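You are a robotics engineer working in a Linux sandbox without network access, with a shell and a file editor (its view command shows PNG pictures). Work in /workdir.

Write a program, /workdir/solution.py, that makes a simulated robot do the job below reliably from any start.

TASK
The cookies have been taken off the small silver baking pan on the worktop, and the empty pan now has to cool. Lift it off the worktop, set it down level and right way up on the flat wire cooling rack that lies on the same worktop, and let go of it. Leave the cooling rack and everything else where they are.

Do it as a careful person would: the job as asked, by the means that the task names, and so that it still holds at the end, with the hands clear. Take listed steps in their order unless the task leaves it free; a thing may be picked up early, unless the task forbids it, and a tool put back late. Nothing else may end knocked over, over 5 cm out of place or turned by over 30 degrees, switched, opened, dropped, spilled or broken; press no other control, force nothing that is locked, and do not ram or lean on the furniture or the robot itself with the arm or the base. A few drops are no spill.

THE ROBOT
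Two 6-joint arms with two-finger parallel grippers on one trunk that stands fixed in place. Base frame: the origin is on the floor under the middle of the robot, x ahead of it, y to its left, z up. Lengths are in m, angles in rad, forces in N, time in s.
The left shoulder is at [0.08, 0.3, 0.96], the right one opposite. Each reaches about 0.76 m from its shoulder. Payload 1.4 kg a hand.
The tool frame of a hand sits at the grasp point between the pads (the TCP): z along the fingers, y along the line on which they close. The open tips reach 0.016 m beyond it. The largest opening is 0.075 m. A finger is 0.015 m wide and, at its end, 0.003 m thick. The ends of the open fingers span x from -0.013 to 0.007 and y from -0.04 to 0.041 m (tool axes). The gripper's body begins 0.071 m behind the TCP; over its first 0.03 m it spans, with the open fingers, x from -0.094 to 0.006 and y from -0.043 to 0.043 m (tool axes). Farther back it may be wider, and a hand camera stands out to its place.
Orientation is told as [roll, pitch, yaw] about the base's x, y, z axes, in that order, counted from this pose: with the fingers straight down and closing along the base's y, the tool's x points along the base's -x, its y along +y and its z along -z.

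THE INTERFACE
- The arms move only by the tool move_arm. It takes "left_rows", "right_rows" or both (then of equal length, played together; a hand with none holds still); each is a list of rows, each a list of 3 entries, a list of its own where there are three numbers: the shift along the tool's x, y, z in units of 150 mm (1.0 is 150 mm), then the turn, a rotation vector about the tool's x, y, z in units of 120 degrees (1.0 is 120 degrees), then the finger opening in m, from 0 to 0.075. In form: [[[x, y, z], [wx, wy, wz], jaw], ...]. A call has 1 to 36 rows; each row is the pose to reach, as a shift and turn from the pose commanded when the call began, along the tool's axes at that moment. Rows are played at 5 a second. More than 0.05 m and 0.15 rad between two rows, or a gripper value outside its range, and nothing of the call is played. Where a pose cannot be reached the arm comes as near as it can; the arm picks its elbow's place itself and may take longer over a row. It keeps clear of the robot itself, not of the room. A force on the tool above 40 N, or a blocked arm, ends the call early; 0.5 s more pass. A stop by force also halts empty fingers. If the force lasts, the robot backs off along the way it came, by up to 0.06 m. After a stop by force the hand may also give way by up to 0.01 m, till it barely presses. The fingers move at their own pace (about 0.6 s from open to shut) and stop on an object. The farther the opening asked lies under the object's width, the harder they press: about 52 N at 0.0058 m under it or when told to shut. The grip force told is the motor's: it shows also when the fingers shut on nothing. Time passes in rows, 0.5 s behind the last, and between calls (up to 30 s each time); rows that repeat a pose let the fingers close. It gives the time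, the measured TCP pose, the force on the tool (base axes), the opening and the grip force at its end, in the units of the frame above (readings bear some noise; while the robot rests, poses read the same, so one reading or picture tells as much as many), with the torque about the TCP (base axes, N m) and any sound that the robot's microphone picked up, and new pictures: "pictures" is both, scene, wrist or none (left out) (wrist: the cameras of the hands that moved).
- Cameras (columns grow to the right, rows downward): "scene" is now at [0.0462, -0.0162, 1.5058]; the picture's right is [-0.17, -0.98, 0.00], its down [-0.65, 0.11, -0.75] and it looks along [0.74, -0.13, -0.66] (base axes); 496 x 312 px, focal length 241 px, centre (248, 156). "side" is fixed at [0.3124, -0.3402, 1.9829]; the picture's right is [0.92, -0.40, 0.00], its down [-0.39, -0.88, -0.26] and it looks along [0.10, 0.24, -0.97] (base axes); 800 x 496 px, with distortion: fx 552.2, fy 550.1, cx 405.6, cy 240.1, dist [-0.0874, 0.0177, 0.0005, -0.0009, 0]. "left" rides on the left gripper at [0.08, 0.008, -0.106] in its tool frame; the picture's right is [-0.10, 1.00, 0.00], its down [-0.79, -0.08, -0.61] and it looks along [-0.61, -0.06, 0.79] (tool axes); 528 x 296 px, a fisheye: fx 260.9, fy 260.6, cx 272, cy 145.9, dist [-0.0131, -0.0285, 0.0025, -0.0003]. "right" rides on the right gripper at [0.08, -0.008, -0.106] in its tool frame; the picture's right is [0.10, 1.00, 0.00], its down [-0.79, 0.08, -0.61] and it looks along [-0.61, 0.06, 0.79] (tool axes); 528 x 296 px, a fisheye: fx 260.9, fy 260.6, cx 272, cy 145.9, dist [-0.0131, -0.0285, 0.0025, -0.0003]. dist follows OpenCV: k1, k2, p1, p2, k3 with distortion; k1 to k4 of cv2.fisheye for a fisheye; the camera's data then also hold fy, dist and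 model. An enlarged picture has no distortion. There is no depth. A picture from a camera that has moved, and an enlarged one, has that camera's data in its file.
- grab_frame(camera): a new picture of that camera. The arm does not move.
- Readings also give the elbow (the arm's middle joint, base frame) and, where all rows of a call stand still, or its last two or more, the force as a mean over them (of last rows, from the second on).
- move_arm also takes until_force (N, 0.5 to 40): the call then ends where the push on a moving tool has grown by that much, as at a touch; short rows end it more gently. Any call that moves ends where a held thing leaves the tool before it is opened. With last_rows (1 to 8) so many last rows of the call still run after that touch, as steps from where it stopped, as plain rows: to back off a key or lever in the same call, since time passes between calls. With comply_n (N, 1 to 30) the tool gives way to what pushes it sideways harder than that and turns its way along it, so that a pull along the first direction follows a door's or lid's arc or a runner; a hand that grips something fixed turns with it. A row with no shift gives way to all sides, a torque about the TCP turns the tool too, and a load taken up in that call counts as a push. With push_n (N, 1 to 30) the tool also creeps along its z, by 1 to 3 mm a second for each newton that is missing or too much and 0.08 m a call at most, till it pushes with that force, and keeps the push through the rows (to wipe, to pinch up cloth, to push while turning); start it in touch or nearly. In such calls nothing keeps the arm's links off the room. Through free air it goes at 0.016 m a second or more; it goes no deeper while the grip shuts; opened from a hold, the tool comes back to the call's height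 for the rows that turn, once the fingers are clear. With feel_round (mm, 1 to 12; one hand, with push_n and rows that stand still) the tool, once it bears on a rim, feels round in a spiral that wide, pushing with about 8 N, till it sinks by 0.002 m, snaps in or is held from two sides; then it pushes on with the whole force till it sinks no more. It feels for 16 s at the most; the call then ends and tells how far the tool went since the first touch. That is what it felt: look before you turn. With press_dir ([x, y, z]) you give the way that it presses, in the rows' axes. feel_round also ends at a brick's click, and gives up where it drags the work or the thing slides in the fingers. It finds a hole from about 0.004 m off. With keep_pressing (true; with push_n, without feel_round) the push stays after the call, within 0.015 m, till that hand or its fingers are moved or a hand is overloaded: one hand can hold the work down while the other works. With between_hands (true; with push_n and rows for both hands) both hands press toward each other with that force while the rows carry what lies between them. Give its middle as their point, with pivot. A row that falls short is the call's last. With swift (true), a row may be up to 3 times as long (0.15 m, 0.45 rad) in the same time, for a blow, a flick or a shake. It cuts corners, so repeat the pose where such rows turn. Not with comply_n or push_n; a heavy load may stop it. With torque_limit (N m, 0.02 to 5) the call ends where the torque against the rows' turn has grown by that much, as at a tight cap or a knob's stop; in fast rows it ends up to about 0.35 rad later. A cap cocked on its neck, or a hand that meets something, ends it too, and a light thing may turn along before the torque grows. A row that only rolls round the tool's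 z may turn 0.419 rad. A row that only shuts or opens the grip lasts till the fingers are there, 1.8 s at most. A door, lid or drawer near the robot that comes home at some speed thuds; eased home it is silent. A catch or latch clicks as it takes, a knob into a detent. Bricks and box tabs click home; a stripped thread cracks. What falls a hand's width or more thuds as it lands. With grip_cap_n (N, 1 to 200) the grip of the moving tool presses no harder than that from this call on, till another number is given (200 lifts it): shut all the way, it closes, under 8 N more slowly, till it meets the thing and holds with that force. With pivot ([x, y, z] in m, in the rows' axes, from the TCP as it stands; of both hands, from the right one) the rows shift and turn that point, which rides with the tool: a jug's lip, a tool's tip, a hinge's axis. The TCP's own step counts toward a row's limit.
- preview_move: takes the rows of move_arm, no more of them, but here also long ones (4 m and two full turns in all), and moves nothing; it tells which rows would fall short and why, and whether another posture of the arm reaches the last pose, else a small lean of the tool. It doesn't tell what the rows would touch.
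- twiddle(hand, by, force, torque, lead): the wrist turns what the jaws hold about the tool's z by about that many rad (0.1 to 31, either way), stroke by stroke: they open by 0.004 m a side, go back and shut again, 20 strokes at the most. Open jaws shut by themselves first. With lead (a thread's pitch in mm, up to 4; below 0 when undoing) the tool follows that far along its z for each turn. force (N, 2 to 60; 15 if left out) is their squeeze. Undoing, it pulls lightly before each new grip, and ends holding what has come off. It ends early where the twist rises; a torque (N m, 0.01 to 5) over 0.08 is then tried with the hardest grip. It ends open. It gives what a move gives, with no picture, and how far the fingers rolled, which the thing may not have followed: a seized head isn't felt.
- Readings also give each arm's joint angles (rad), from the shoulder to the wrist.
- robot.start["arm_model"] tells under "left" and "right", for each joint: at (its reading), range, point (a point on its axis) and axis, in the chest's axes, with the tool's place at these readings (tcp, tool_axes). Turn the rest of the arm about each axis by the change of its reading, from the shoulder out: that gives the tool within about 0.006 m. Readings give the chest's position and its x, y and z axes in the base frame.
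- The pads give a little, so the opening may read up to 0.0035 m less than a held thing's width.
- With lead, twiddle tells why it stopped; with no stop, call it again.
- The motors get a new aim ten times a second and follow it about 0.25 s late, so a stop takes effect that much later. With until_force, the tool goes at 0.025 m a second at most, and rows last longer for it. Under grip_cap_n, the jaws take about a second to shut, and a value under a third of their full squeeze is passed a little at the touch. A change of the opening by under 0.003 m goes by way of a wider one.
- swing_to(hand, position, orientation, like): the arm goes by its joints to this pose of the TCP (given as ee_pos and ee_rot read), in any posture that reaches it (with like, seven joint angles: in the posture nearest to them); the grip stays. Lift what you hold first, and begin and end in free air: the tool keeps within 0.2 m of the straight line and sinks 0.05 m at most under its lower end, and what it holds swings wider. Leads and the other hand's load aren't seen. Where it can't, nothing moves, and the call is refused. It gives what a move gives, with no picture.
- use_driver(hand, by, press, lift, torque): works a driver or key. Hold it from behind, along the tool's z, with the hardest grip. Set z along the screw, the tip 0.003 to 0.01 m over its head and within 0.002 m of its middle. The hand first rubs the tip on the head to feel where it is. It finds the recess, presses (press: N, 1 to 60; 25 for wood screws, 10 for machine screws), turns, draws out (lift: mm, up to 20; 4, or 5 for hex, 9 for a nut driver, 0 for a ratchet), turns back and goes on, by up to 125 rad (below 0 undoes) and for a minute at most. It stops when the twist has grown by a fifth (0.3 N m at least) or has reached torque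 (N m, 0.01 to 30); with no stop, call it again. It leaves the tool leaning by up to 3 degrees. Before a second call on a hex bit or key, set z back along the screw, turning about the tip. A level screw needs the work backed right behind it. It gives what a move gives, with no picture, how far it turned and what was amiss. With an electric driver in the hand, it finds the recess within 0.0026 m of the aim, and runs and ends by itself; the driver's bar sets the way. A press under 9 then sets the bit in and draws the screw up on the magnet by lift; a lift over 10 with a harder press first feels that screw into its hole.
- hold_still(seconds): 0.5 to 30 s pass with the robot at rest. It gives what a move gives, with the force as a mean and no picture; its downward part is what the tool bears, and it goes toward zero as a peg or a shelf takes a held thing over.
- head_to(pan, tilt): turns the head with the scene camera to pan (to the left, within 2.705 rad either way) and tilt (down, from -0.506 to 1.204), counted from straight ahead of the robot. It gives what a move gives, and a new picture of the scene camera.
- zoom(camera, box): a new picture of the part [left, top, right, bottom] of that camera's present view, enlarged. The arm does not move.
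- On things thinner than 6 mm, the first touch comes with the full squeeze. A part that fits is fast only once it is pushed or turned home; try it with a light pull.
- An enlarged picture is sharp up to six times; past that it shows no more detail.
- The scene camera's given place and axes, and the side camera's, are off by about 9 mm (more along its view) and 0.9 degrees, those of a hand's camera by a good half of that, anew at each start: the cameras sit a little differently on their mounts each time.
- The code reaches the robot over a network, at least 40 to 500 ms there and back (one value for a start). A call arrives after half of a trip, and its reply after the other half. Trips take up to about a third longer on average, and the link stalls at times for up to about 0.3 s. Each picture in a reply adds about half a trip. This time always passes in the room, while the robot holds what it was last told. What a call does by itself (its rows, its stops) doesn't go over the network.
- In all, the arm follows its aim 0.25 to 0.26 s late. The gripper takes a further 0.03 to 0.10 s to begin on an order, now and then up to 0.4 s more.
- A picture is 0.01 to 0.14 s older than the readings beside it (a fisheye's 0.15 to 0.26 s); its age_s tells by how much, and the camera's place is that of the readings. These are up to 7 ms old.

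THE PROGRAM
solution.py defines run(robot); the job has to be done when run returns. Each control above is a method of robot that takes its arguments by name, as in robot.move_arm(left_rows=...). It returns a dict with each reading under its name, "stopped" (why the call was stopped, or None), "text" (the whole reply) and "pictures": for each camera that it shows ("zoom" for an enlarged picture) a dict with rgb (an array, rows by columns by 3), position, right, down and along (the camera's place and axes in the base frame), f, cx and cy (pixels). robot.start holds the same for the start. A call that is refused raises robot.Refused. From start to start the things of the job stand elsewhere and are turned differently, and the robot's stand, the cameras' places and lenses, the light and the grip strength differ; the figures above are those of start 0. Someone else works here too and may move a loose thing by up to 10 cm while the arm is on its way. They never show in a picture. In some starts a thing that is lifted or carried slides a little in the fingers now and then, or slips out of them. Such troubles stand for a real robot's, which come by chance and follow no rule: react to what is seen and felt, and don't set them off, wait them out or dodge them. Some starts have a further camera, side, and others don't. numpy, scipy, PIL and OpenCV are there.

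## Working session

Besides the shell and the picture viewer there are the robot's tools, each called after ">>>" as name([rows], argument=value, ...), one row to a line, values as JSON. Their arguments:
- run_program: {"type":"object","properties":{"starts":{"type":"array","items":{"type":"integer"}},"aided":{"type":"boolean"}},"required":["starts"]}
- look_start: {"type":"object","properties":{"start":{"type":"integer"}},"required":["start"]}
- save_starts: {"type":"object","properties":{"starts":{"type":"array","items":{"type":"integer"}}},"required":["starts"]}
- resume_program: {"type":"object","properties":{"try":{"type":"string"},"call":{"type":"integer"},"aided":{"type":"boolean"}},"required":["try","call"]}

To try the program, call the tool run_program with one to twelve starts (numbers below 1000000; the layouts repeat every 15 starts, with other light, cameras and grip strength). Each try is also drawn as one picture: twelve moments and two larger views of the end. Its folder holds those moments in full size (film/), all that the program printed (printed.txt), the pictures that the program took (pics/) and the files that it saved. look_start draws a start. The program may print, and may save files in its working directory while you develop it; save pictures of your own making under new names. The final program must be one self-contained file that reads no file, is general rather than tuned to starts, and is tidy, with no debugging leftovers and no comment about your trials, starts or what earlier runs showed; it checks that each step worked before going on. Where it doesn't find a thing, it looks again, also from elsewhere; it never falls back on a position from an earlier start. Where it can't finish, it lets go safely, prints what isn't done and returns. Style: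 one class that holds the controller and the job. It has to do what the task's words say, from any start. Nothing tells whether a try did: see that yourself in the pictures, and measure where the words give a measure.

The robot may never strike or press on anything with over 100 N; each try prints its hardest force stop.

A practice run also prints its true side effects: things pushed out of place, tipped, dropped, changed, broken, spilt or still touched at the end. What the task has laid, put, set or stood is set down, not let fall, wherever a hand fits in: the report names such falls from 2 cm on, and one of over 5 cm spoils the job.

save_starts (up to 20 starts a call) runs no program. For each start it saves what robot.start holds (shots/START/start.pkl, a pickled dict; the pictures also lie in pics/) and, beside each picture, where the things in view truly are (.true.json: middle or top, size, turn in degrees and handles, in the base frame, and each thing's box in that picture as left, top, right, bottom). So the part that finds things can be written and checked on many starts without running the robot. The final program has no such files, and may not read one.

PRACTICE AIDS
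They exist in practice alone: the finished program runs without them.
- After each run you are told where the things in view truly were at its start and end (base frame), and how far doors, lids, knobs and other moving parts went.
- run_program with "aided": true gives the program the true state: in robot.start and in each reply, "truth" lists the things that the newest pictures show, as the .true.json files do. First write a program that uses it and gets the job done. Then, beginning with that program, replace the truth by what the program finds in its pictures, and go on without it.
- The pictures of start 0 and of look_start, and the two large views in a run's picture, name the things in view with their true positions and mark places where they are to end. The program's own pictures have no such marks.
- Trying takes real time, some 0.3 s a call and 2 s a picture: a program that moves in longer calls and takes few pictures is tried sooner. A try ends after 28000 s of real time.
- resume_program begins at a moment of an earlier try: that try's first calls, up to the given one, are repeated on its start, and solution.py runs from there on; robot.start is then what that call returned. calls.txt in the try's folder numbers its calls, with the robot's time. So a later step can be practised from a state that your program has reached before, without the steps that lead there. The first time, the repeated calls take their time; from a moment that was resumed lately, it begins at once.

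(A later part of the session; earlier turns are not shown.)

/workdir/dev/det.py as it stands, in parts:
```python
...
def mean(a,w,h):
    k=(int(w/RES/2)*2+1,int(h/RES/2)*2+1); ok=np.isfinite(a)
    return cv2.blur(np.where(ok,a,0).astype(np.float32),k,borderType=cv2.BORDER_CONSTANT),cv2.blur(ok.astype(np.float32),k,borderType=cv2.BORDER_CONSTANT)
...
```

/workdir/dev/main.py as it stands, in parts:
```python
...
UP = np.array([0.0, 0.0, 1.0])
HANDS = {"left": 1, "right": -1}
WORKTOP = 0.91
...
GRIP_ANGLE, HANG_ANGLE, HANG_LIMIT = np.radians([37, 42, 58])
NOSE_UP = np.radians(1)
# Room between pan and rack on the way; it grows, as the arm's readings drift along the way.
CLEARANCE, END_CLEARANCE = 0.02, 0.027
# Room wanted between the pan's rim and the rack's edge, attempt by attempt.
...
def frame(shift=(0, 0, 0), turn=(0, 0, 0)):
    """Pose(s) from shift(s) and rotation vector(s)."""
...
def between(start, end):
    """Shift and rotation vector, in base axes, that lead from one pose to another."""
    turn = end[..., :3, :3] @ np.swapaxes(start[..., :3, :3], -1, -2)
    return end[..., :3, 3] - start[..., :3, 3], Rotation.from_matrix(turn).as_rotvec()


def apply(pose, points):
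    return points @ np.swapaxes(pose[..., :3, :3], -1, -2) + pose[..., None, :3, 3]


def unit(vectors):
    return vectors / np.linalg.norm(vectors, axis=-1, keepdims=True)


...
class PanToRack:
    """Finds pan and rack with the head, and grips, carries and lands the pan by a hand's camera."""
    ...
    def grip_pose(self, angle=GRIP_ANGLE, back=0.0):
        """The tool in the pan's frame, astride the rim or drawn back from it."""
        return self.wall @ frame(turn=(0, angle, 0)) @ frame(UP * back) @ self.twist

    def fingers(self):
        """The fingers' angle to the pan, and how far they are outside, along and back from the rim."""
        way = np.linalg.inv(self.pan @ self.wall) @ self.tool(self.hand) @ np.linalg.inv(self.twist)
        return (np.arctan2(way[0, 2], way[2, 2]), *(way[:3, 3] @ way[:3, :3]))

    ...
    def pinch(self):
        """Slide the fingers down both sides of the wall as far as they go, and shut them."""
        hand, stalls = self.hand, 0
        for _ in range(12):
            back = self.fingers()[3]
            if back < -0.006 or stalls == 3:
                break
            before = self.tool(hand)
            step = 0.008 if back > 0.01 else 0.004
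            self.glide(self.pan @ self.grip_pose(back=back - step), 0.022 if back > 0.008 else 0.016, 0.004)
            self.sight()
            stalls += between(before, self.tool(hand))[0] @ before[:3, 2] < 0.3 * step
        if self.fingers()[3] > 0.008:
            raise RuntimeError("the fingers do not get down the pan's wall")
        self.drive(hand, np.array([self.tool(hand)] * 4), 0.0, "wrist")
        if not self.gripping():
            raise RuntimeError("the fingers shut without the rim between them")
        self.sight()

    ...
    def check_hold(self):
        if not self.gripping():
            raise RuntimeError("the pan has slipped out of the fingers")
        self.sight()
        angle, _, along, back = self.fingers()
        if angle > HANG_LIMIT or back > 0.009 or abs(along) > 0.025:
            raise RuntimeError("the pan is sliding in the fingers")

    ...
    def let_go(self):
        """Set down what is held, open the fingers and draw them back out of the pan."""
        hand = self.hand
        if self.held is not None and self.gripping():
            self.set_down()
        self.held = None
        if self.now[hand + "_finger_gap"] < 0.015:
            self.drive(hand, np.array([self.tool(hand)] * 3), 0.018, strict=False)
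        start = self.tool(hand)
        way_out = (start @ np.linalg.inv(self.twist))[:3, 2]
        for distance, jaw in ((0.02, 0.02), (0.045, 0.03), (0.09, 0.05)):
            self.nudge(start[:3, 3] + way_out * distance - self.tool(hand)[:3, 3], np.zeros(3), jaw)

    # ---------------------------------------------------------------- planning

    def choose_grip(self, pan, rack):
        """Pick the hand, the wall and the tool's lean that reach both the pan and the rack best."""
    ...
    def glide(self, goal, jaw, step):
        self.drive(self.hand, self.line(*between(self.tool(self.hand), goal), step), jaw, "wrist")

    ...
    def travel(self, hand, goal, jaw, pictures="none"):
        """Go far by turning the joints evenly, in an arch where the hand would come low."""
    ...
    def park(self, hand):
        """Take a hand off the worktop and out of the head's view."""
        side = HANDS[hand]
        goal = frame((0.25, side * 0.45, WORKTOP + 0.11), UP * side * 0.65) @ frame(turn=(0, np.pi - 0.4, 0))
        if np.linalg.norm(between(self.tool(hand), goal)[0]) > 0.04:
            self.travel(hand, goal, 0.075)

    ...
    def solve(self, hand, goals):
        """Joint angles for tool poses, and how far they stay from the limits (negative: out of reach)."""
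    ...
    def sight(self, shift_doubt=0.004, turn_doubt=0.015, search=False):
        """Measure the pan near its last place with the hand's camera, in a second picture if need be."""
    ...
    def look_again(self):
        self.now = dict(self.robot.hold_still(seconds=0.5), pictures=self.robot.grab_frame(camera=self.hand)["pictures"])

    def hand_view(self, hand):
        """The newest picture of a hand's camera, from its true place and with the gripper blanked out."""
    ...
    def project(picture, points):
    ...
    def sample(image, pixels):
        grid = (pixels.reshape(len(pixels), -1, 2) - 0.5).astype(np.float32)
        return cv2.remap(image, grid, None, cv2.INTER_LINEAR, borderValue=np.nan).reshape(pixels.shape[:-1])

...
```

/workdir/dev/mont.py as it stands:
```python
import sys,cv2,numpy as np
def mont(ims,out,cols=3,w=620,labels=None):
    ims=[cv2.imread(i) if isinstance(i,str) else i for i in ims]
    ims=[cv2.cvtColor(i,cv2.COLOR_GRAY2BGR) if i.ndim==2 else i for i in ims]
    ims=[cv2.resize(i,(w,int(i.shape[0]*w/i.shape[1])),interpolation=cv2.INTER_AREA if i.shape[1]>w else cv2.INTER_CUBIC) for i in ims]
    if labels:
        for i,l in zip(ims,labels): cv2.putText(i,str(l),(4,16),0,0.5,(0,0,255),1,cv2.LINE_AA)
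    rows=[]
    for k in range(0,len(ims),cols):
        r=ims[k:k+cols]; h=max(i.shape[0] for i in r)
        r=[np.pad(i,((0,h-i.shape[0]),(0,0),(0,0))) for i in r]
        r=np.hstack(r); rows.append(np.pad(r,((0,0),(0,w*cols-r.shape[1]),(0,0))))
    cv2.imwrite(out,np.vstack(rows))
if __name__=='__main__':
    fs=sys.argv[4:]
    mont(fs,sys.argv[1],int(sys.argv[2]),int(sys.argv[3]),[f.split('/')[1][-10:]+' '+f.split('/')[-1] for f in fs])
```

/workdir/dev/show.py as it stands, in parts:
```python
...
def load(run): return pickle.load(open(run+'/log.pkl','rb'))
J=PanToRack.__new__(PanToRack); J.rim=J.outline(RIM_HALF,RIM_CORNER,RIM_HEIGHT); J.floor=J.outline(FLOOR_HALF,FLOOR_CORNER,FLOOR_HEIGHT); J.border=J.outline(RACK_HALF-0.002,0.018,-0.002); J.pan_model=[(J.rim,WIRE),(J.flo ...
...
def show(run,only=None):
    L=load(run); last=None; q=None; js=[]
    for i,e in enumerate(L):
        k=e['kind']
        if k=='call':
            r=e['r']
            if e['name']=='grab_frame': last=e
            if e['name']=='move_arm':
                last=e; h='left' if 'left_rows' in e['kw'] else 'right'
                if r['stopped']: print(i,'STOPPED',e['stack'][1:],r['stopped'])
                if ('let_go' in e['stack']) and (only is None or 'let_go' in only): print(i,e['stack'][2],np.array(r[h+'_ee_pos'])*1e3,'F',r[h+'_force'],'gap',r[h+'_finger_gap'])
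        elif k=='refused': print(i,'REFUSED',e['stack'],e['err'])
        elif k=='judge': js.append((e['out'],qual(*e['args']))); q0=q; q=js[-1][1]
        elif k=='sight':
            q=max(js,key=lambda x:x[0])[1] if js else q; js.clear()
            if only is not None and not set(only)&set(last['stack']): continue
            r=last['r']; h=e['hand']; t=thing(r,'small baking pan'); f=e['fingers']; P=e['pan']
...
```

View /workdir/pics/m0.png

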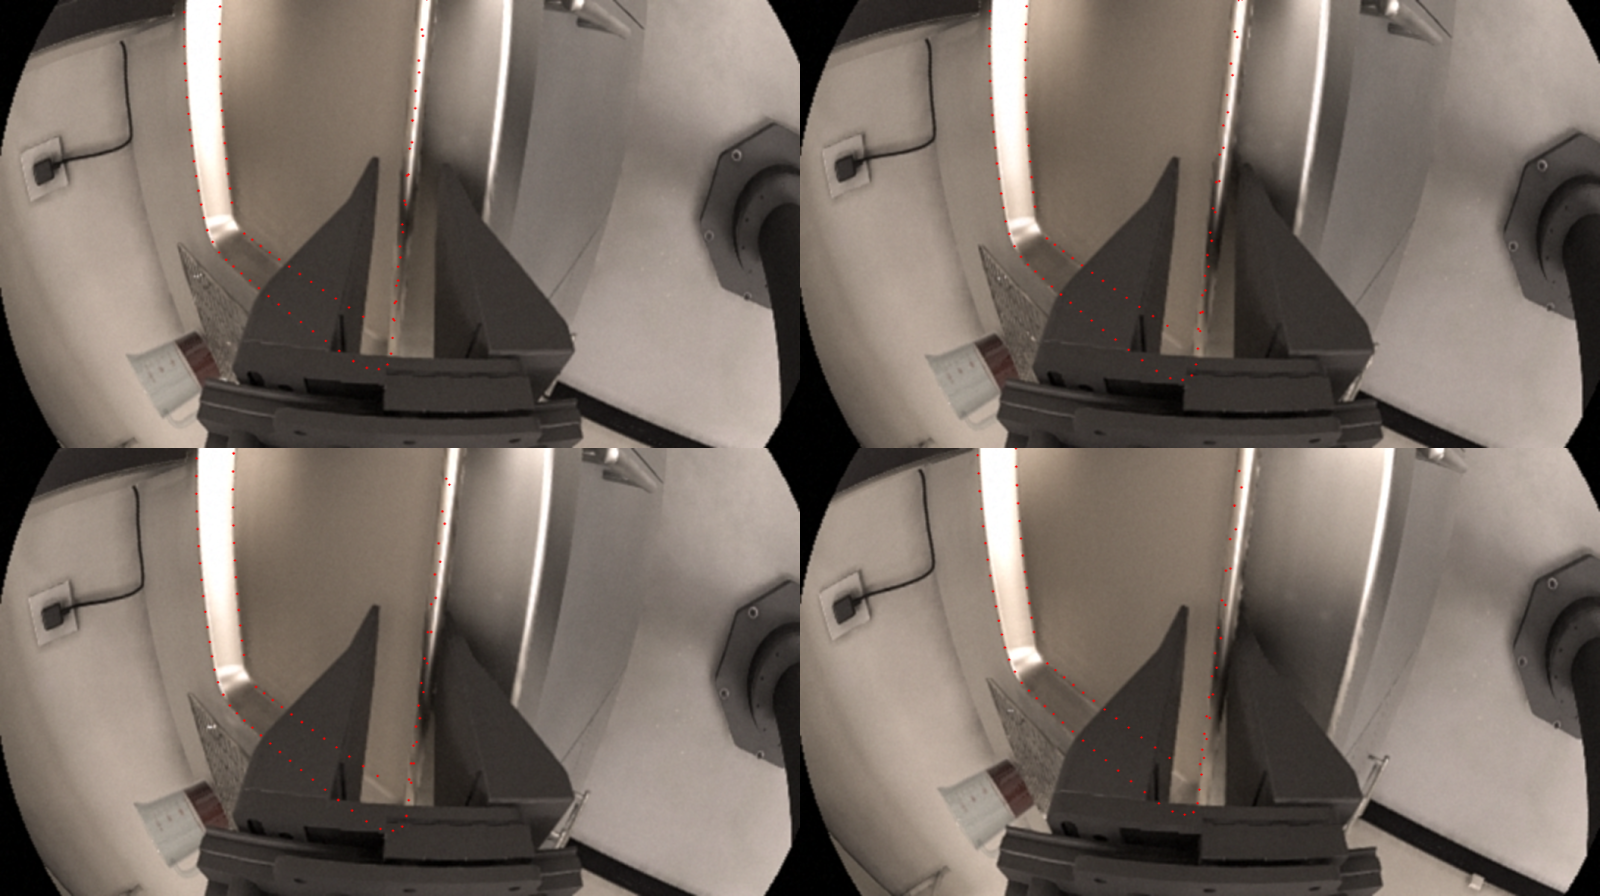

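```bash
cd /workdir; cat dev/vis.py; cat > dev/depth.py <<'E'
# per pinch: where the hand stopped, force, estimated depth
from show import *; import glob
for a in sys.argv[1:]:
  for run in sorted(glob.glob('runs/%s*'%a)):
    L=load(run); row=[]; last=None
    for i,e in enumerate(L):
        if e['kind']=='call' and e['name']=='move_arm': last=e
        if e['kind']=='sight' and e['held'] is None and 'pinch' in last['stack']:
            h=e['hand']; r=last['r']; f=e['fingers']; row.append('%.0f/%.0f/%.0f'%(f[3]*1e3,f[1]*1e3,r[h+'_force'][2]))
        if e['kind']=='pinch' and row:
            print(run[5:],e['hand'][0],'L' if abs(e['wall'][1,3])>.05 else 'S','%2.0f'%np.degrees(np.arccos(-e['twist'][2,2])),(L[0]['mount'][e['hand']]*1e3).round(),' '.join(row[2:]),'gap %.1f'%(r[h+'_finger_gap']*1e3)); row=[]
E
python dev/depth.py 016 017 018
```

```text
from show import *; from mont import mont
def draw(pic,pan=None,rack=None,img=None,scale=2):
    im=pic['rgb'][...,::-1].copy()
    if img is not None: im[np.isnan(img)]=im[np.isnan(img)]//2+np.array([60,0,0],np.uint8)
    im=cv2.resize(im,None,fx=scale,fy=scale,interpolation=cv2.INTER_CUBIC)
    def dots(P,col):
        for u,v in J.project(pic,P):
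            if abs(u)<2000 and abs(v)<2000: cv2.circle(im,(int((u*scale-.5)*4),int((v*scale-.5)*4)),4,col,-1,cv2.LINE_AA,2)
    if pan is not None:
        for C in (J.rim,J.floor): dots(apply(pan,C[0][:,::4].reshape(-1,3)),(0,0,255))
    if rack is not None: dots(apply(rack,J.outline(RACK_HALF,0.01,0)[0][:,::4].reshape(-1,3)),(0,255,0))
    return im
def lastfit(L,i):
    while L[i]['kind']!='fit': i-=1
    return L[i]
if __name__=='__main__':
    L=load(sys.argv[1]); ims=[]
    for i in map(int,sys.argv[2:]):
        f=lastfit(L,i); e=L[i]
        ims.append(draw(f['args'][0],f['out'][0],e['out'][1] if e['kind'] in('survey','look_down') and e['out'] else None))
    mont(ims,'pics/m0.png',2,900)
016_start17 r S 23 [-4.  2.  6.] 5/-4/1 -8/3/2 -7/2/0 gap 7.8
016_start17 r S 23 [-4.  2.  6.] 4/2/-0 -0/-1/-1 -4/-1/1 -25/-4/1 -26/-3/1 gap 7.7
016_start17 l L 23 [ 5.  6. -8.] 13/5/2 6/-0/-2 1/0/-0 -3/-0/2 -6/-0/-1 -5/-1/0 -7/-3/-1 -8/-1/1 gap 7.3
016_start18 r L  0 [10.  2. -1.] 2/0/2 -3/-0/2 -6/-0/4 -9/-0/3 -11/-0/4 gap 7.3
016_start18 l L  7 [4. 0. 3.] 5/-0/-0 -5/1/-0 -9/0/-0 -9/1/0 gap 7.0
016_start18 l S 23 [4. 0. 3.] 5/1/1 -1/-1/1 -3/-1/-1 -2/-2/0 -5/-1/1 -5/-1/4 -5/-2/4 -5/-2/4 -6/-0/2 gap 7.6
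016_start19 r L 23 [ 2. -3. -9.] 2/1/1 -1/-1/1 -4/-2/2 -6/-1/4 -6/-1/6 -5/-1/9 -9/-2/5 gap 7.7
016_start19 l L 23 [1. 4. 1.] 3/1/-1 -2/-1/-2 -5/-1/-0 -11/3/-1 -13/1/-0 gap 7.1
016_start29 l S  0 [ 1. -1.  8.] 2/2/-1 -3/-0/0 -5/-2/0 -7/-2/2 -8/1/0 gap 7.0
016_start29 l S  7 [ 1. -1.  8.] 4/-0/0 -1/0/0 -2/-1/1 -8/-1/1 -7/2/1 gap 6.4
017_start17 r S 23 [-4.  2.  6.] 4/1/1 1/0/0 -1/0/1 -4/-0/2 -5/-3/3 -6/-3/4 -6/-3/5 -7/-1/4 gap 7.5
017_start18 r L  7 [10.  2. -1.] 3/-2/2 -3/3/2 -6/1/-2 -7/-0/-0 gap 7.3
017_start18 l S  0 [4. 0. 3.] 6/-2/0 4/-4/2 -2/0/2 -3/1/2 -3/1/2 -4/-0/2 -4/0/2 -5/-1/4 -7/-4/5 -9/-3/5 gap 7.0
017_start25 r L  0 [-0. -3. -7.] 8/-1/2 4/-2/3 3/-2/3 3/-2/5 3/-2/9 2/-1/6 gap 7.2
017_start25 l S  7 [ 2.  6. -2.] 4/-1/1 1/-3/1 -1/0/2 -1/-2/2 -2/-4/1 -4/-4/5 -4/-4/6 -7/-5/6 gap 7.0
017_start26 r L 23 [ 2. -2.  2.] 6/1/1 0/2/2 -4/2/1 -9/-1/1 -11/2/2 gap 7.2
017_start27 r S 23 [-2. -1.  0.] 3/1/-0 -2/-1/-0 -3/-1/2 -4/-1/2 -4/-2/2 -3/-2/4 -2/1/3 gap 7.3
017_start31 l S 15 [-6.  0.  4.] 6/0/1 3/-1/1 -0/0/0 -3/-0/0 -3/-3/1 -4/-3/3 -3/-3/7 -4/-3/5 -4/-0/3 gap 7.3
018_start1000 r L  7 [-6.  2. -2.] 13/-0/5 10/-3/7 7/-7/8 gap 21.9
018_start1000 r L  0 [-6.  2. -2.] 10/2/1 8/-0/4 7/-2/5 3/-3/5 1/-4/8 1/-5/6 0/-5/9 1/-4/11 1/-4/13 2/-3/17 -4/-1/14 gap 6.9
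018_start1000 l S  7 [ 3. -1. -2.] 3/1/-1 -1/-3/3 -3/-1/3 -5/-2/3 -7/-3/2 -7/-0/2 gap 7.1
018_start1001 r L 23 [-3.  1.  6.] 6/0/2 2/0/0 -2/3/0 -6/-1/1 -6/-1/3 -7/1/2 gap 7.5
018_start1001 l L  0 [-2.  4. -7.] 3/1/-0 0/1/0 -3/0/1 -5/-2/1 -8/-5/1 -9/-2/2 gap 7.0
018_start1002 r S 23 [-0.  1. -1.] 7/2/0 3/-2/1 0/-2/2 -0/-4/3 -1/-5/4 -1/-5/6 -1/-4/6 -2/-4/7 -4/-3/7 -4/-3/8 -6/1/8 gap 7.0
018_start1005 r L  0 [ 4.  5. -0.] 5/-1/2 -1/0/0 -3/-1/0 -4/-1/4 -4/-1/5 -3/-1/7 -4/-2/9 -7/-1/5 gap 7.3
018_start1005 l S  7 [-4. -0.  5.] 7/1/1 2/1/2 -3/-3/0 -5/-4/3 -6/-6/4 -5/-6/6 -6/-6/8 -7/-2/7 gap 7.0
018_start1005 l S  0 [-4. -0.  5.] 6/-2/1 1/4/-1 -2/2/-0 -5/1/-0 -7/-3/2 -7/-1/1 gap 7.3
```

```bash
cd /workdir; cat > dev/depth2.py <<'E'
# per pinch step: wanted drop / got drop / Fz
from show import *; import glob
def tool(r,h): return frame(r[h+'_ee_pos'],Rotation.from_euler('xyz',r[h+'_ee_rot']).as_rotvec())@np.diag([-1.,1,-1,1])
for a in sys.argv[1:]:
  for run in sorted(glob.glob('runs/%s*'%a)):
    L=load(run); cmd={h:tool(L[0]['r'],h) for h in HANDS}; prev=dict(cmd); row=[]; F={}
    for i,e in enumerate(L):
        if e['kind']=='call' and e['name']=='move_arm':
            h='left' if 'left_rows' in e['kw'] else 'right'; s,w,j=e['kw'][h+'_rows'][-1]; r=e['r']
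            c=cmd[h]@frame(np.array(s)*.15,np.array(w)*np.radians(120)); m=tool(r,h)
            if 'pinch' in e['stack'] and j>0:
                if not row: row.append('F0 %.0f |'%F[h])
                row.append('%.0f>%.0f F%.0f'%((cmd[h]-c)[2,3]*1e3,(prev[h]-m)[2,3]*1e3,r[h+'_force'][2]))
            cmd[h]=m if r['stopped'] else c; prev[h]=m; F[h]=r[h+'_force'][2]; last=e
        if e['kind']=='sight' and row and row[-1][-1]!=',' and 'pinch' in last['stack']: row[-1]+=' b%.0f,'%(e['fingers'][3]*1e3)
        if e['kind']=='pinch' and row: print(run[5:].replace('start',''),' '.join(row)); row=[]
E
python dev/depth2.py 014 016 017 018
```

```text
014_12 F0 -1 | 8>5 F1 b23, 9>7 F2 b14, 7>10 F1 0>0 F-1 b5,
014_12 F0 1 | 6>10 F1 b20, 4>7 F-0 b11, 5>5 F1 b1, 2>3 F-0 b-2, 4>0 F-0 b-3, 4>0 F2 b-3, 4>0 F4 b-4,
014_16 F0 2 | 7>15 F1 b14, 5>2 F2 b9, 4>0 F1 b7, 3>7 F-2 b0, 2>-0 F1 b-1, 3>1 F2 b-5,
014_20 F0 0 | 6>6 F-0 b14, 7>6 F-1 b5, 3>4 F-0 b-2, 4>0 F4 b-2, 4>1 F6 b-3, 4>3 F8 b-6,
014_23 F0 1 | 6>10 F-2 b17, 5>4 F-0 b11, 6>8 F-1 b2, 2>2 F1 b-4,
014_23 F0 2 | 6>8 F-1 b17, 6>6 F0 b8, 3>3 F1 b5, 3>1 F2 b2, 4>7 F3 b-5,
014_23 F0 2 | 8>9 F2 b18, 6>6 F1 b12, 6>6 F2 b3, 3>3 F3 b-1, 2>0 F2 b-1, 4>0 F4 b-3, 5>0 F5 b-3, 5>0 F5 b-3,
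014_24 F0 0 | 6>5 F2 b20, 7>6 F2 b12, 7>8 F2 b3, 2>6 F-1 b-3, 1>-0 F0 b-6,
014_6 F0 2 | 7>6 F1 b18, 6>8 F0 b10, 2>2 F0 b6, 3>4 F-0 b3, 3>4 F-1 b-4, 3>3 F0 b-8,
016_17 F0 -3 | 5>2 F-1 b19, 6>4 F-1 b12, 8>3 F1 b5, 5>8 F2 b-8,
016_17 F0 0 | 6>8 F0 b17, 5>5 F0 b9, 2>4 F-0 b4, 2>1 F-1 b-0, 4>3 F1 b-4, 4>-1 F1 b-25,
016_17 F0 -2 | 7>4 F0 b27, 6>6 F0 b18, 6>8 F2 b13, 3>4 F-2 b6, 3>4 F-0 b1, 3>2 F2 b-3, 3>3 F-1 b-6, 3>0 F0 b-5, 4>0 F-1 b-7,
016_18 F0 2 | 7>9 F2 b19, 6>5 F1 b12, 6>7 F2 b2, 3>4 F2 b-3, 3>2 F4 b-6, 3>0 F3 b-9,
016_18 F0 -0 | 5>1 F-1 b21, 8>10 F-1 b11, 7>5 F-0 b5, 3>5 F-0 b-5, 3>3 F-0 b-9,
016_18 F0 2 | 8>11 F2 b19, 5>3 F1 b11, 7>7 F1 b5, 3>3 F1 b-1, 4>2 F-1 b-3, 4>-1 F0 b-2, 5>3 F1 b-5, 4>0 F4 b-5, 4>0 F4 b-5, 4>0 F4 b-5,
016_19 F0 1 | 6>4 F1 b21, 8>10 F2 b10, 5>6 F1 b2, 3>3 F1 b-1, 4>2 F2 b-4, 4>1 F4 b-6, 4>0 F6 b-6, 4>0 F9 b-5,
016_19 F0 -1 | 7>6 F-1 b20, 6>6 F-0 b11, 6>7 F-1 b3, 2>1 F-2 b-2, 4>3 F-0 b-5, 4>6 F-1 b-11,
016_29 F0 2 | 8>10 F1 b18, 4>2 F1 b13, 6>9 F-1 b2, 2>2 F0 b-3, 3>-0 F0 b-5, 4>2 F2 b-7,
016_29 F0 0 | 5>9 F-0 b14, 6>4 F1 b8, 4>3 F0 b4, 3>4 F0 b-1, 3>-0 F1 b-2, 4>6 F1 b-8,
017_17 F0 -0 | 8>6 F0 b20, 8>4 F1 b13, 9>12 F1 b4, 3>0 F0 b1, 3>2 F1 b-1, 3>0 F2 b-4, 4>-0 F3 b-5, 5>0 F4 b-6, 5>0 F5 b-6,
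017_18 F0 2 | 8>9 F2 b19, 5>4 F2 b11, 6>6 F2 b3, 4>6 F2 b-3, 1>0 F-2 b-6,
017_18 F0 1 | 7>6 F0 b18, 5>8 F-1 b7, 2>-1 F0 b6, 4>1 F2 b4, 6>5 F2 b-2, 3>0 F2 b-3, 3>1 F2 b-3, 3>0 F2 b-4, 3>0 F2 b-4, 3>0 F4 b-5, 4>0 F5 b-7,
017_25 F0 1 | 7>7 F0 b23, 6>7 F3 b14, 5>4 F2 b8, 3>2 F3 b4, 4>1 F3 b3, 4>0 F5 b3, 5>0 F9 b3,
017_25 F0 0 | 5>6 F-0 b17, 6>7 F0 b10, 3>3 F1 b4, 4>1 F1 b1, 5>4 F2 b-1, 3>-1 F2 b-1, 4>0 F1 b-2, 5>0 F5 b-4, 6>0 F6 b-4,
017_26 F0 2 | 7>7 F2 b21, 7>7 F2 b12, 6>5 F1 b6, 3>5 F2 b0, 2>4 F1 b-4, 2>2 F1 b-9,
017_27 F0 -2 | 7>7 F-0 b20, 6>6 F-0 b10, 7>6 F-0 b3, 3>3 F-0 b-2, 4>0 F2 b-3, 4>0 F2 b-4, 4>0 F2 b-4, 4>0 F4 b-3,
017_31 F0 1 | 6>6 F2 b22, 5>12 F-1 b8, 2>-0 F1 b6, 3>2 F1 b3, 4>4 F0 b-0, 3>1 F0 b-3, 3>-1 F1 b-3, 5>1 F3 b-4, 5>0 F7 b-3, 5>0 F5 b-4,
018_1000 F0 1 | 5>4 F1 b24, 7>7 F2 b16, 6>3 F5 b13, 6>0 F7 b10, 8>1 F8 b7, 8>0 F-0
018_1000 F0 -0 | 7>1 F2 b26, 9>8 F2 b19, 7>10 F1 b10, 5>0 F4 b8, 3>0 F5 b7, 4>2 F5 b3, 5>0 F8 b1, 6>0 F6 b1, 6>0 F9 b0, 6>1 F11 b1, 6>0 F13 b1, 6>0 F17 b2,
018_1000 F0 2 | 7>5 F1 b20, 7>8 F1 b9, 3>6 F-1 b3, 3>1 F3 b-1, 5>3 F3 b-3, 4>0 F3 b-5, 5>0 F2 b-7,
018_1001 F0 -1 | 5>1 F0 b22, 9>7 F1 b15, 9>9 F2 b6, 3>4 F0 b2, 3>4 F0 b-2, 1>1 F1 b-6, 4>1 F3 b-6,
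018_1001 F0 3 | 6>6 F1 b14, 7>6 F1 b8, 2>3 F-0 b3, 3>3 F0 b0, 2>2 F1 b-3, 3>0 F1 b-5, 5>0 F1 b-8,
018_1002 F0 -1 | 7>2 F1 b23, 9>10 F-0 b14, 6>6 F0 b7, 2>1 F1 b3, 4>2 F2 b0, 4>0 F3 b-0, 5>0 F4 b-1, 6>0 F6 b-1, 7>0 F6 b-1, 6>0 F7 b-2, 5>0 F7 b-4, 5>0 F8 b-4,
018_1005 F0 2 | 6>7 F1 b19, 6>9 F-0 b7, 2>0 F2 b5, 4>6 F0 b-1, 3>0 F0 b-3, 4>1 F4 b-4, 4>0 F5 b-4, 4>0 F7 b-3, 4>0 F9 b-4,
018_1005 F0 0 | 5>0 F2 b21, 8>9 F1 b14, 6>6 F1 b7, 3>3 F2 b2, 3>3 F0 b-3, 5>0 F3 b-5, 6>0 F4 b-6, 7>0 F6 b-5, 7>1 F8 b-6,
018_1005 F0 2 | 7>7 F2 b20, 6>10 F-0 b9, 2>-1 F1 b6, 4>8 F-1 b1, 1>2 F-0 b-2, 2>2 F-0 b-5, 3>-1 F2 b-7,
```

```bash
cd /workdir; python - <<'E'
s=open('dev/main.py').read()
def rep(a,b):
    global s
    assert s.count(a)==1,a
    s=s.replace(a,b)
rep('''        hand, stalls = self.hand, 0
        for _ in range(12):
            back = self.fingers()[3]
            if back < -0.006 or stalls == 3:
                break
            before = self.tool(hand)
            step = 0.008 if back > 0.01 else 0.004
            self.glide(self.pan @ self.grip_pose(back=back - step), 0.022 if back > 0.008 else 0.016, 0.004)
            self.sight()
            stalls += between(before, self.tool(hand))[0] @ before[:3, 2] < 0.3 * step
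        if self.fingers()[3] > 0.008:
''','''        hand = self.hand
        lag = 0  # how much lower the hand has been sent since it last sank
        for _ in range(12):
            back = self.fingers()[3]
            if back < -0.006 or lag > (0.009 if back < SHALLOW else 0.022):
                break
            before = self.tool(hand)[2, 3]
            goal = self.pan @ self.grip_pose(back=back - (0.008 if back > 0.01 else 0.004))
            self.glide(goal, 0.022 if back > 0.008 else 0.016, 0.004)
            self.sight()
            height = self.tool(hand)[2, 3]
            lag = lag + height - goal[2, 3] if before - height < 0.0015 else 0
        if self.fingers()[3] > SHALLOW:
''')
rep('back > 0.009 or abs(along)','back > SHALLOW or abs(along)')
rep('''NOSE_UP = np.radians(1)
''','''NOSE_UP = np.radians(1)
SHALLOW = 0.014  # with the tool this far back from the rim, only the fingers' very tips are astride it
''')
open('dev/main.py','w').write(s)
E
python dev/mont.py pics/m1.png 2 700 runs/018_start1003/pics/020_left.png runs/018_start1003/pics/023_right.png runs/018_start1004/pics/*_left.png runs/018_start1004/pics/*_right.png; ls runs/018_start1004/pics/*.png
```

```text
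runs/018_start1004/pics/000_left.png
runs/018_start1004/pics/000_right.png
runs/018_start1004/pics/000_scene.png
runs/018_start1004/pics/000_side.png
runs/018_start1004/pics/004_scene.png
runs/018_start1004/pics/005_zoom.png
runs/018_start1004/pics/006_zoom.png
runs/018_start1004/pics/007_zoom.png
runs/018_start1004/pics/008_scene.png
runs/018_start1004/pics/009_zoom.png
runs/018_start1004/pics/010_zoom.png
runs/018_start1004/pics/011_zoom.png
runs/018_start1004/pics/012_scene.png
runs/018_start1004/pics/013_zoom.png
runs/018_start1004/pics/014_zoom.png
runs/018_start1004/pics/015_zoom.png
runs/018_start1004/pics/016_scene.png
runs/018_start1004/pics/017_zoom.png
runs/018_start1004/pics/018_zoom.png
runs/018_start1004/pics/019_zoom.png
runs/018_start1004/pics/020_left.png
runs/018_start1004/pics/023_right.png
```

View /workdir/pics/m1.png

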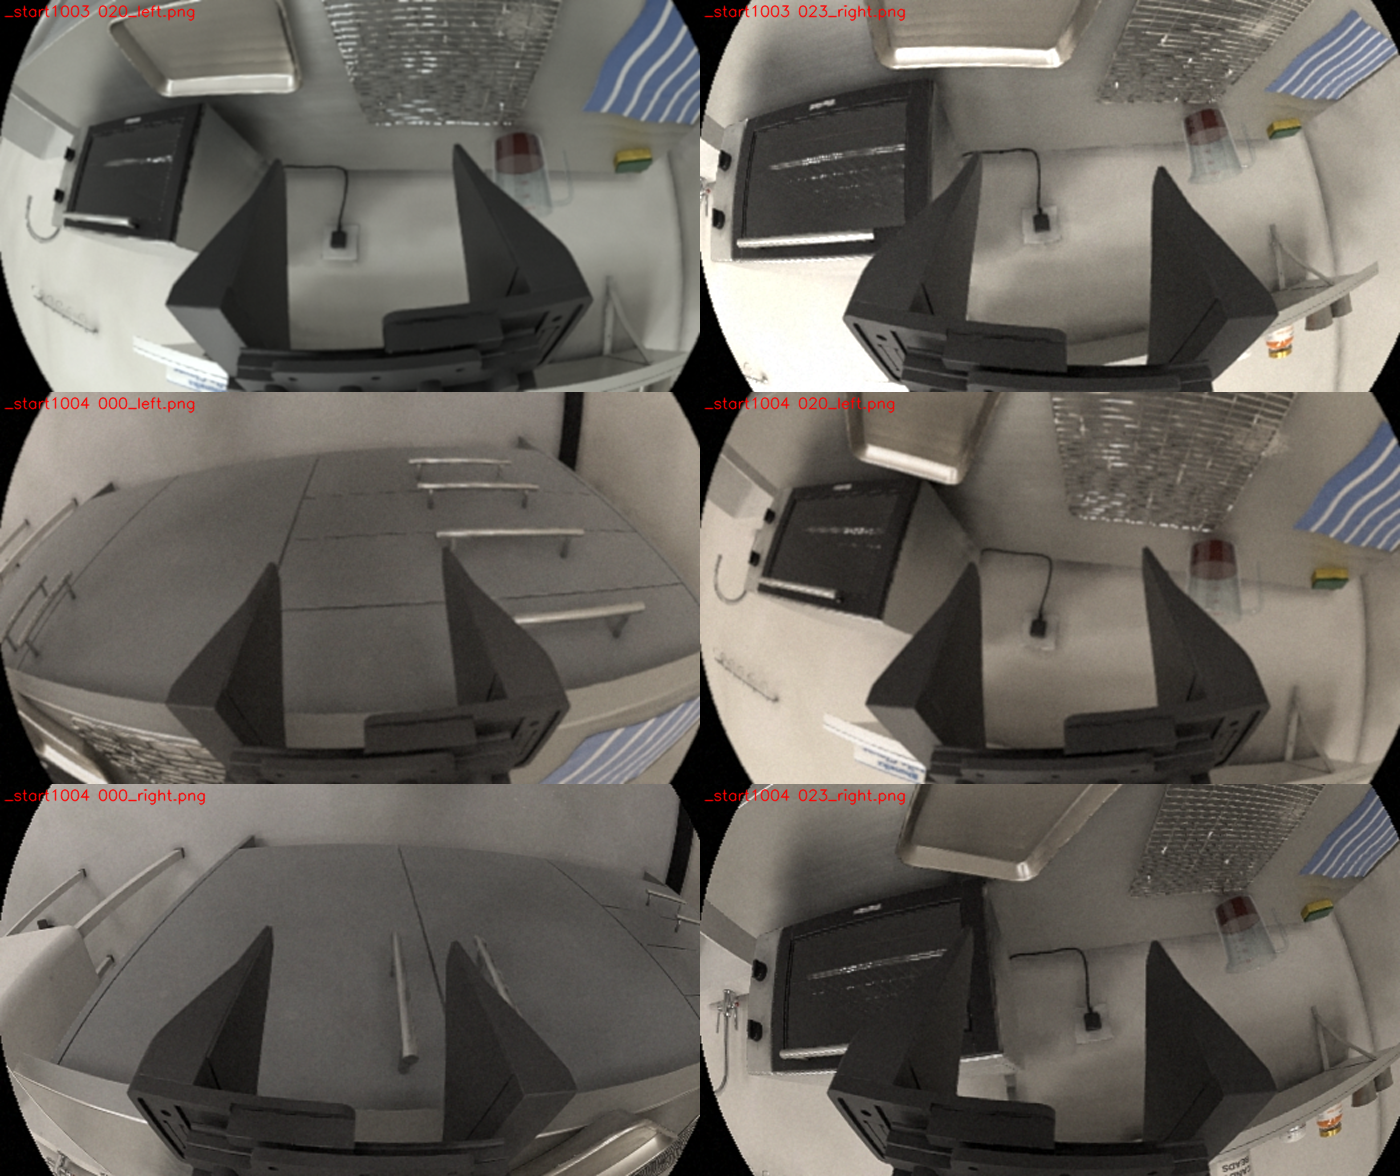

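```bash
cd /workdir; python - <<'E'
import sys; sys.path.insert(0,'dev')
from show import *
L=load('runs/018_start1003')
class R: start=L[0]['r']
J.robot=R
np.set_printoptions(precision=2)
for x in(.33,.38,.43):
  for z in(.18,.22,.26,.3):
    for p in(.25,.1,0):
        a,m=J.solve('right',frame((x,-.15,WORKTOP+z),(0,np.pi-p,0))[None]); print(x,z,p,a[0],m)
E
```

```text
0.33 0.18 0.25 [0.5  0.19 1.15 1.54 1.69 0.49] [-0.15]
0.33 0.18 0.1 [0.47 0.35 0.9  1.54 1.62 0.47] [-0.82]
0.33 0.18 0 [0.44 0.57 0.36 1.54 1.57 0.45] [-2.03]
0.33 0.22 0.25 [0.5  0.36 0.64 1.54 1.69 0.49] [-1.21]
0.33 0.22 0.1 [0.47 0.56 0.3  1.54 1.61 0.47] [-1.94]
0.33 0.22 0 [0.44 0.65 0.3  1.54 1.57 0.45] [-2.01]
0.33 0.26 0.25 [0.5  0.54 0.3  1.54 1.69 0.49] [-1.7]
0.33 0.26 0.1 [0.46 0.66 0.3  1.54 1.61 0.47] [-1.91]
0.33 0.26 0 [0.44 0.73 0.3  1.54 1.56 0.45] [-2.09]
0.33 0.3 0.25 [0.5  0.63 0.3  1.54 1.69 0.49] [-1.81]
0.33 0.3 0.1 [0.46 0.72 0.3  1.54 1.61 0.47] [-2.14]
0.33 0.3 0 [0.44 0.78 0.3  1.54 1.56 0.45] [-2.35]
0.38 0.18 0.25 [0.44 0.4  0.86 1.54 1.68 0.42] [-0.37]
0.38 0.18 0.1 [0.41 0.66 0.3  1.54 1.61 0.41] [-1.63]
0.38 0.18 0 [0.39 0.77 0.3  1.54 1.57 0.39] [-1.64]
0.38 0.22 0.25 [0.44 0.61 0.3  1.54 1.68 0.42] [-1.4]
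0.38 0.22 0.1 [0.41 0.75 0.3  1.54 1.61 0.41] [-1.56]
0.38 0.22 0 [0.39 0.83 0.3  1.54 1.57 0.4 ] [-1.75]
0.38 0.26 0.25 [0.44 0.7  0.3  1.54 1.67 0.42] [-1.45]
0.38 0.26 0.1 [0.41 0.81 0.3  1.54 1.61 0.41] [-1.8]
0.38 0.26 0 [0.39 0.87 0.3  1.54 1.57 0.4 ] [-2.03]
0.38 0.3 0.25 [0.44 0.76 0.3  1.54 1.67 0.42] [-1.79]
0.38 0.3 0.1 [0.4  0.85 0.3  1.54 1.61 0.41] [-2.17]
0.38 0.3 0 [0.39 0.9  0.3  1.54 1.56 0.4 ] [-2.4]
0.43 0.18 0.25 [0.38 0.73 0.3  1.54 1.66 0.37] [-1.02]
0.43 0.18 0.1 [0.36 0.88 0.3  1.54 1.6  0.36] [-1.22]
0.43 0.18 0 [0.35 0.96 0.3  1.54 1.57 0.35] [-1.45]
0.43 0.22 0.25 [0.38 0.8  0.3  1.54 1.66 0.37] [-1.12]
0.43 0.22 0.1 [0.36 0.92 0.3  1.54 1.6  0.36] [-1.53]
0.43 0.22 0 [0.35 0.99 0.3  1.54 1.57 0.35] [-1.8]
0.43 0.26 0.25 [0.38 0.85 0.3  1.54 1.66 0.37] [-1.53]
0.43 0.26 0.1 [0.36 0.95 0.3  1.54 1.6  0.36] [-1.94]
0.43 0.26 0 [0.34 1.01 0.3  1.54 1.57 0.36] [-2.2]
0.43 0.3 0.25 [0.38 0.89 0.3  1.54 1.66 0.37] [-1.99]
0.43 0.3 0.1 [0.36 0.97 0.3  1.54 1.6  0.36] [-2.37]
0.43 0.3 0 [0.34 1.02 0.3  1.54 1.56 0.36] [-2.61]
```

```bash
cd /workdir; cat > dev/lookout.py <<'E'
from show import *
L=load('runs/018_start1003')
class R: start=L[0]['r']
J.robot=R; J.now=R.start; J.mount={h:np.zeros(3) for h in HANDS}
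np.set_printoptions(precision=2)
hand='right'; T0=J.tool(hand); masks={}
for jaw in(.075,0):
    J.now=dict(R.start,right_finger_gap=jaw); pic,img=J.hand_view(hand); masks[jaw]=np.isfinite(img).astype(np.float32)
G=np.array([[x,-y,.93] for x in np.linspace(.38,.8,12) for y in np.linspace(-.06,.42,12)])
C=list(itertools.product((.25,.32,.39),(.1,.2,.3,.4,.5),(.14,.2,.26,.32),(-.4,0,.4,.8),(.3,.5,.7,.9),(-1.6,-1.2,-.8,0,.8,1.2,1.6)))
T=np.array([frame((x,-y,WORKTOP+z),UP*yaw)@frame(turn=(0,np.pi-p,0))@frame(turn=UP*r) for x,y,z,yaw,p,r in C])
a,m=J.solve(hand,T); out=[]
for c,t,mm in zip(C,T,m):
    if mm<.15: continue
    P=apply(T0@np.linalg.inv(t),G); px=J.project(pic,P); ray=unit(G-apply(t,np.array([[.08,0,-.106]])))
    for jaw in masks: 
        v=np.nan_to_num(J.sample(masks[jaw],px[None]))[0]; out.append((v.mean(),(-ray[:,2]).mean(),jaw,c,mm))
out.sort(key=lambda o:-o[0]-.5*o[1])
for o in out[:25]: print('%.2f %.2f'%o[:2],o[2],o[3],'%.2f'%o[4])
E
python dev/lookout.py
```

```text
0.99 0.64 0 (0.39, 0.4, 0.32, -0.4, 0.9, -1.2) 0.33
0.99 0.59 0 (0.32, 0.4, 0.32, -0.4, 0.9, -1.2) 0.27
0.99 0.58 0 (0.25, 0.1, 0.32, 0.8, 0.9, 1.2) 0.27
0.94 0.63 0 (0.39, 0.4, 0.32, 0, 0.9, -1.2) 0.33
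0.96 0.57 0 (0.39, 0.5, 0.32, 0, 0.9, -1.2) 0.23
1.00 0.49 0 (0.25, 0.5, 0.32, -0.4, 0.9, -0.8) 0.16
0.99 0.51 0 (0.25, 0.1, 0.26, 0.8, 0.9, 1.2) 0.50
0.92 0.64 0 (0.32, 0.1, 0.32, 0.8, 0.9, 1.2) 0.31
0.90 0.68 0 (0.39, 0.3, 0.32, -0.4, 0.9, -1.2) 0.18
0.98 0.52 0 (0.25, 0.1, 0.26, 0.8, 0.7, 0.8) 0.22
0.99 0.49 0.075 (0.25, 0.5, 0.32, -0.4, 0.9, -0.8) 0.16
0.95 0.58 0 (0.39, 0.5, 0.32, -0.4, 0.9, -1.2) 0.38
1.00 0.48 0 (0.39, 0.5, 0.26, 0, 0.9, -0.8) 0.47
0.99 0.49 0 (0.32, 0.5, 0.26, -0.4, 0.7, -0.8) 0.25
0.97 0.53 0 (0.32, 0.4, 0.26, -0.4, 0.7, -0.8) 0.22
0.88 0.72 0 (0.39, 0.1, 0.32, 0.8, 0.9, 1.6) 0.35
0.95 0.57 0.075 (0.32, 0.4, 0.32, -0.4, 0.9, -0.8) 0.24
0.95 0.57 0 (0.32, 0.4, 0.32, -0.4, 0.9, -0.8) 0.24
0.94 0.58 0 (0.39, 0.4, 0.26, -0.4, 0.7, -0.8) 0.25
0.96 0.55 0 (0.25, 0.4, 0.32, -0.4, 0.9, -1.2) 0.16
0.97 0.53 0.075 (0.32, 0.5, 0.32, -0.4, 0.9, -0.8) 0.28
0.97 0.53 0 (0.32, 0.5, 0.32, -0.4, 0.9, -0.8) 0.28
0.98 0.50 0 (0.32, 0.4, 0.26, -0.4, 0.9, -0.8) 0.48
1.00 0.45 0 (0.25, 0.4, 0.26, -0.4, 0.9, -0.8) 0.35
0.97 0.52 0 (0.25, 0.2, 0.26, 0.8, 0.9, 1.2) 0.21
```

```bash
cd /workdir; cat > dev/exp3.py <<'E'

def _run(self):
    for hand in HANDS: self.park(hand)
    for hand, side in HANDS.items():
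        goal = frame((0.32, side * 0.4, WORKTOP + 0.32), UP * side * 0.4) @ frame(turn=(0, np.pi - 0.9, 0)) @ frame(turn=UP * side * 1.2)
        self.travel(hand, goal, 0.0, "wrist")
        self.look_again()
        self.park(hand)
PanToRack.run = _run
E
cat dev/main.py dev/wrap.py dev/exp3.py > solution.py
```

```text
(no output)
```

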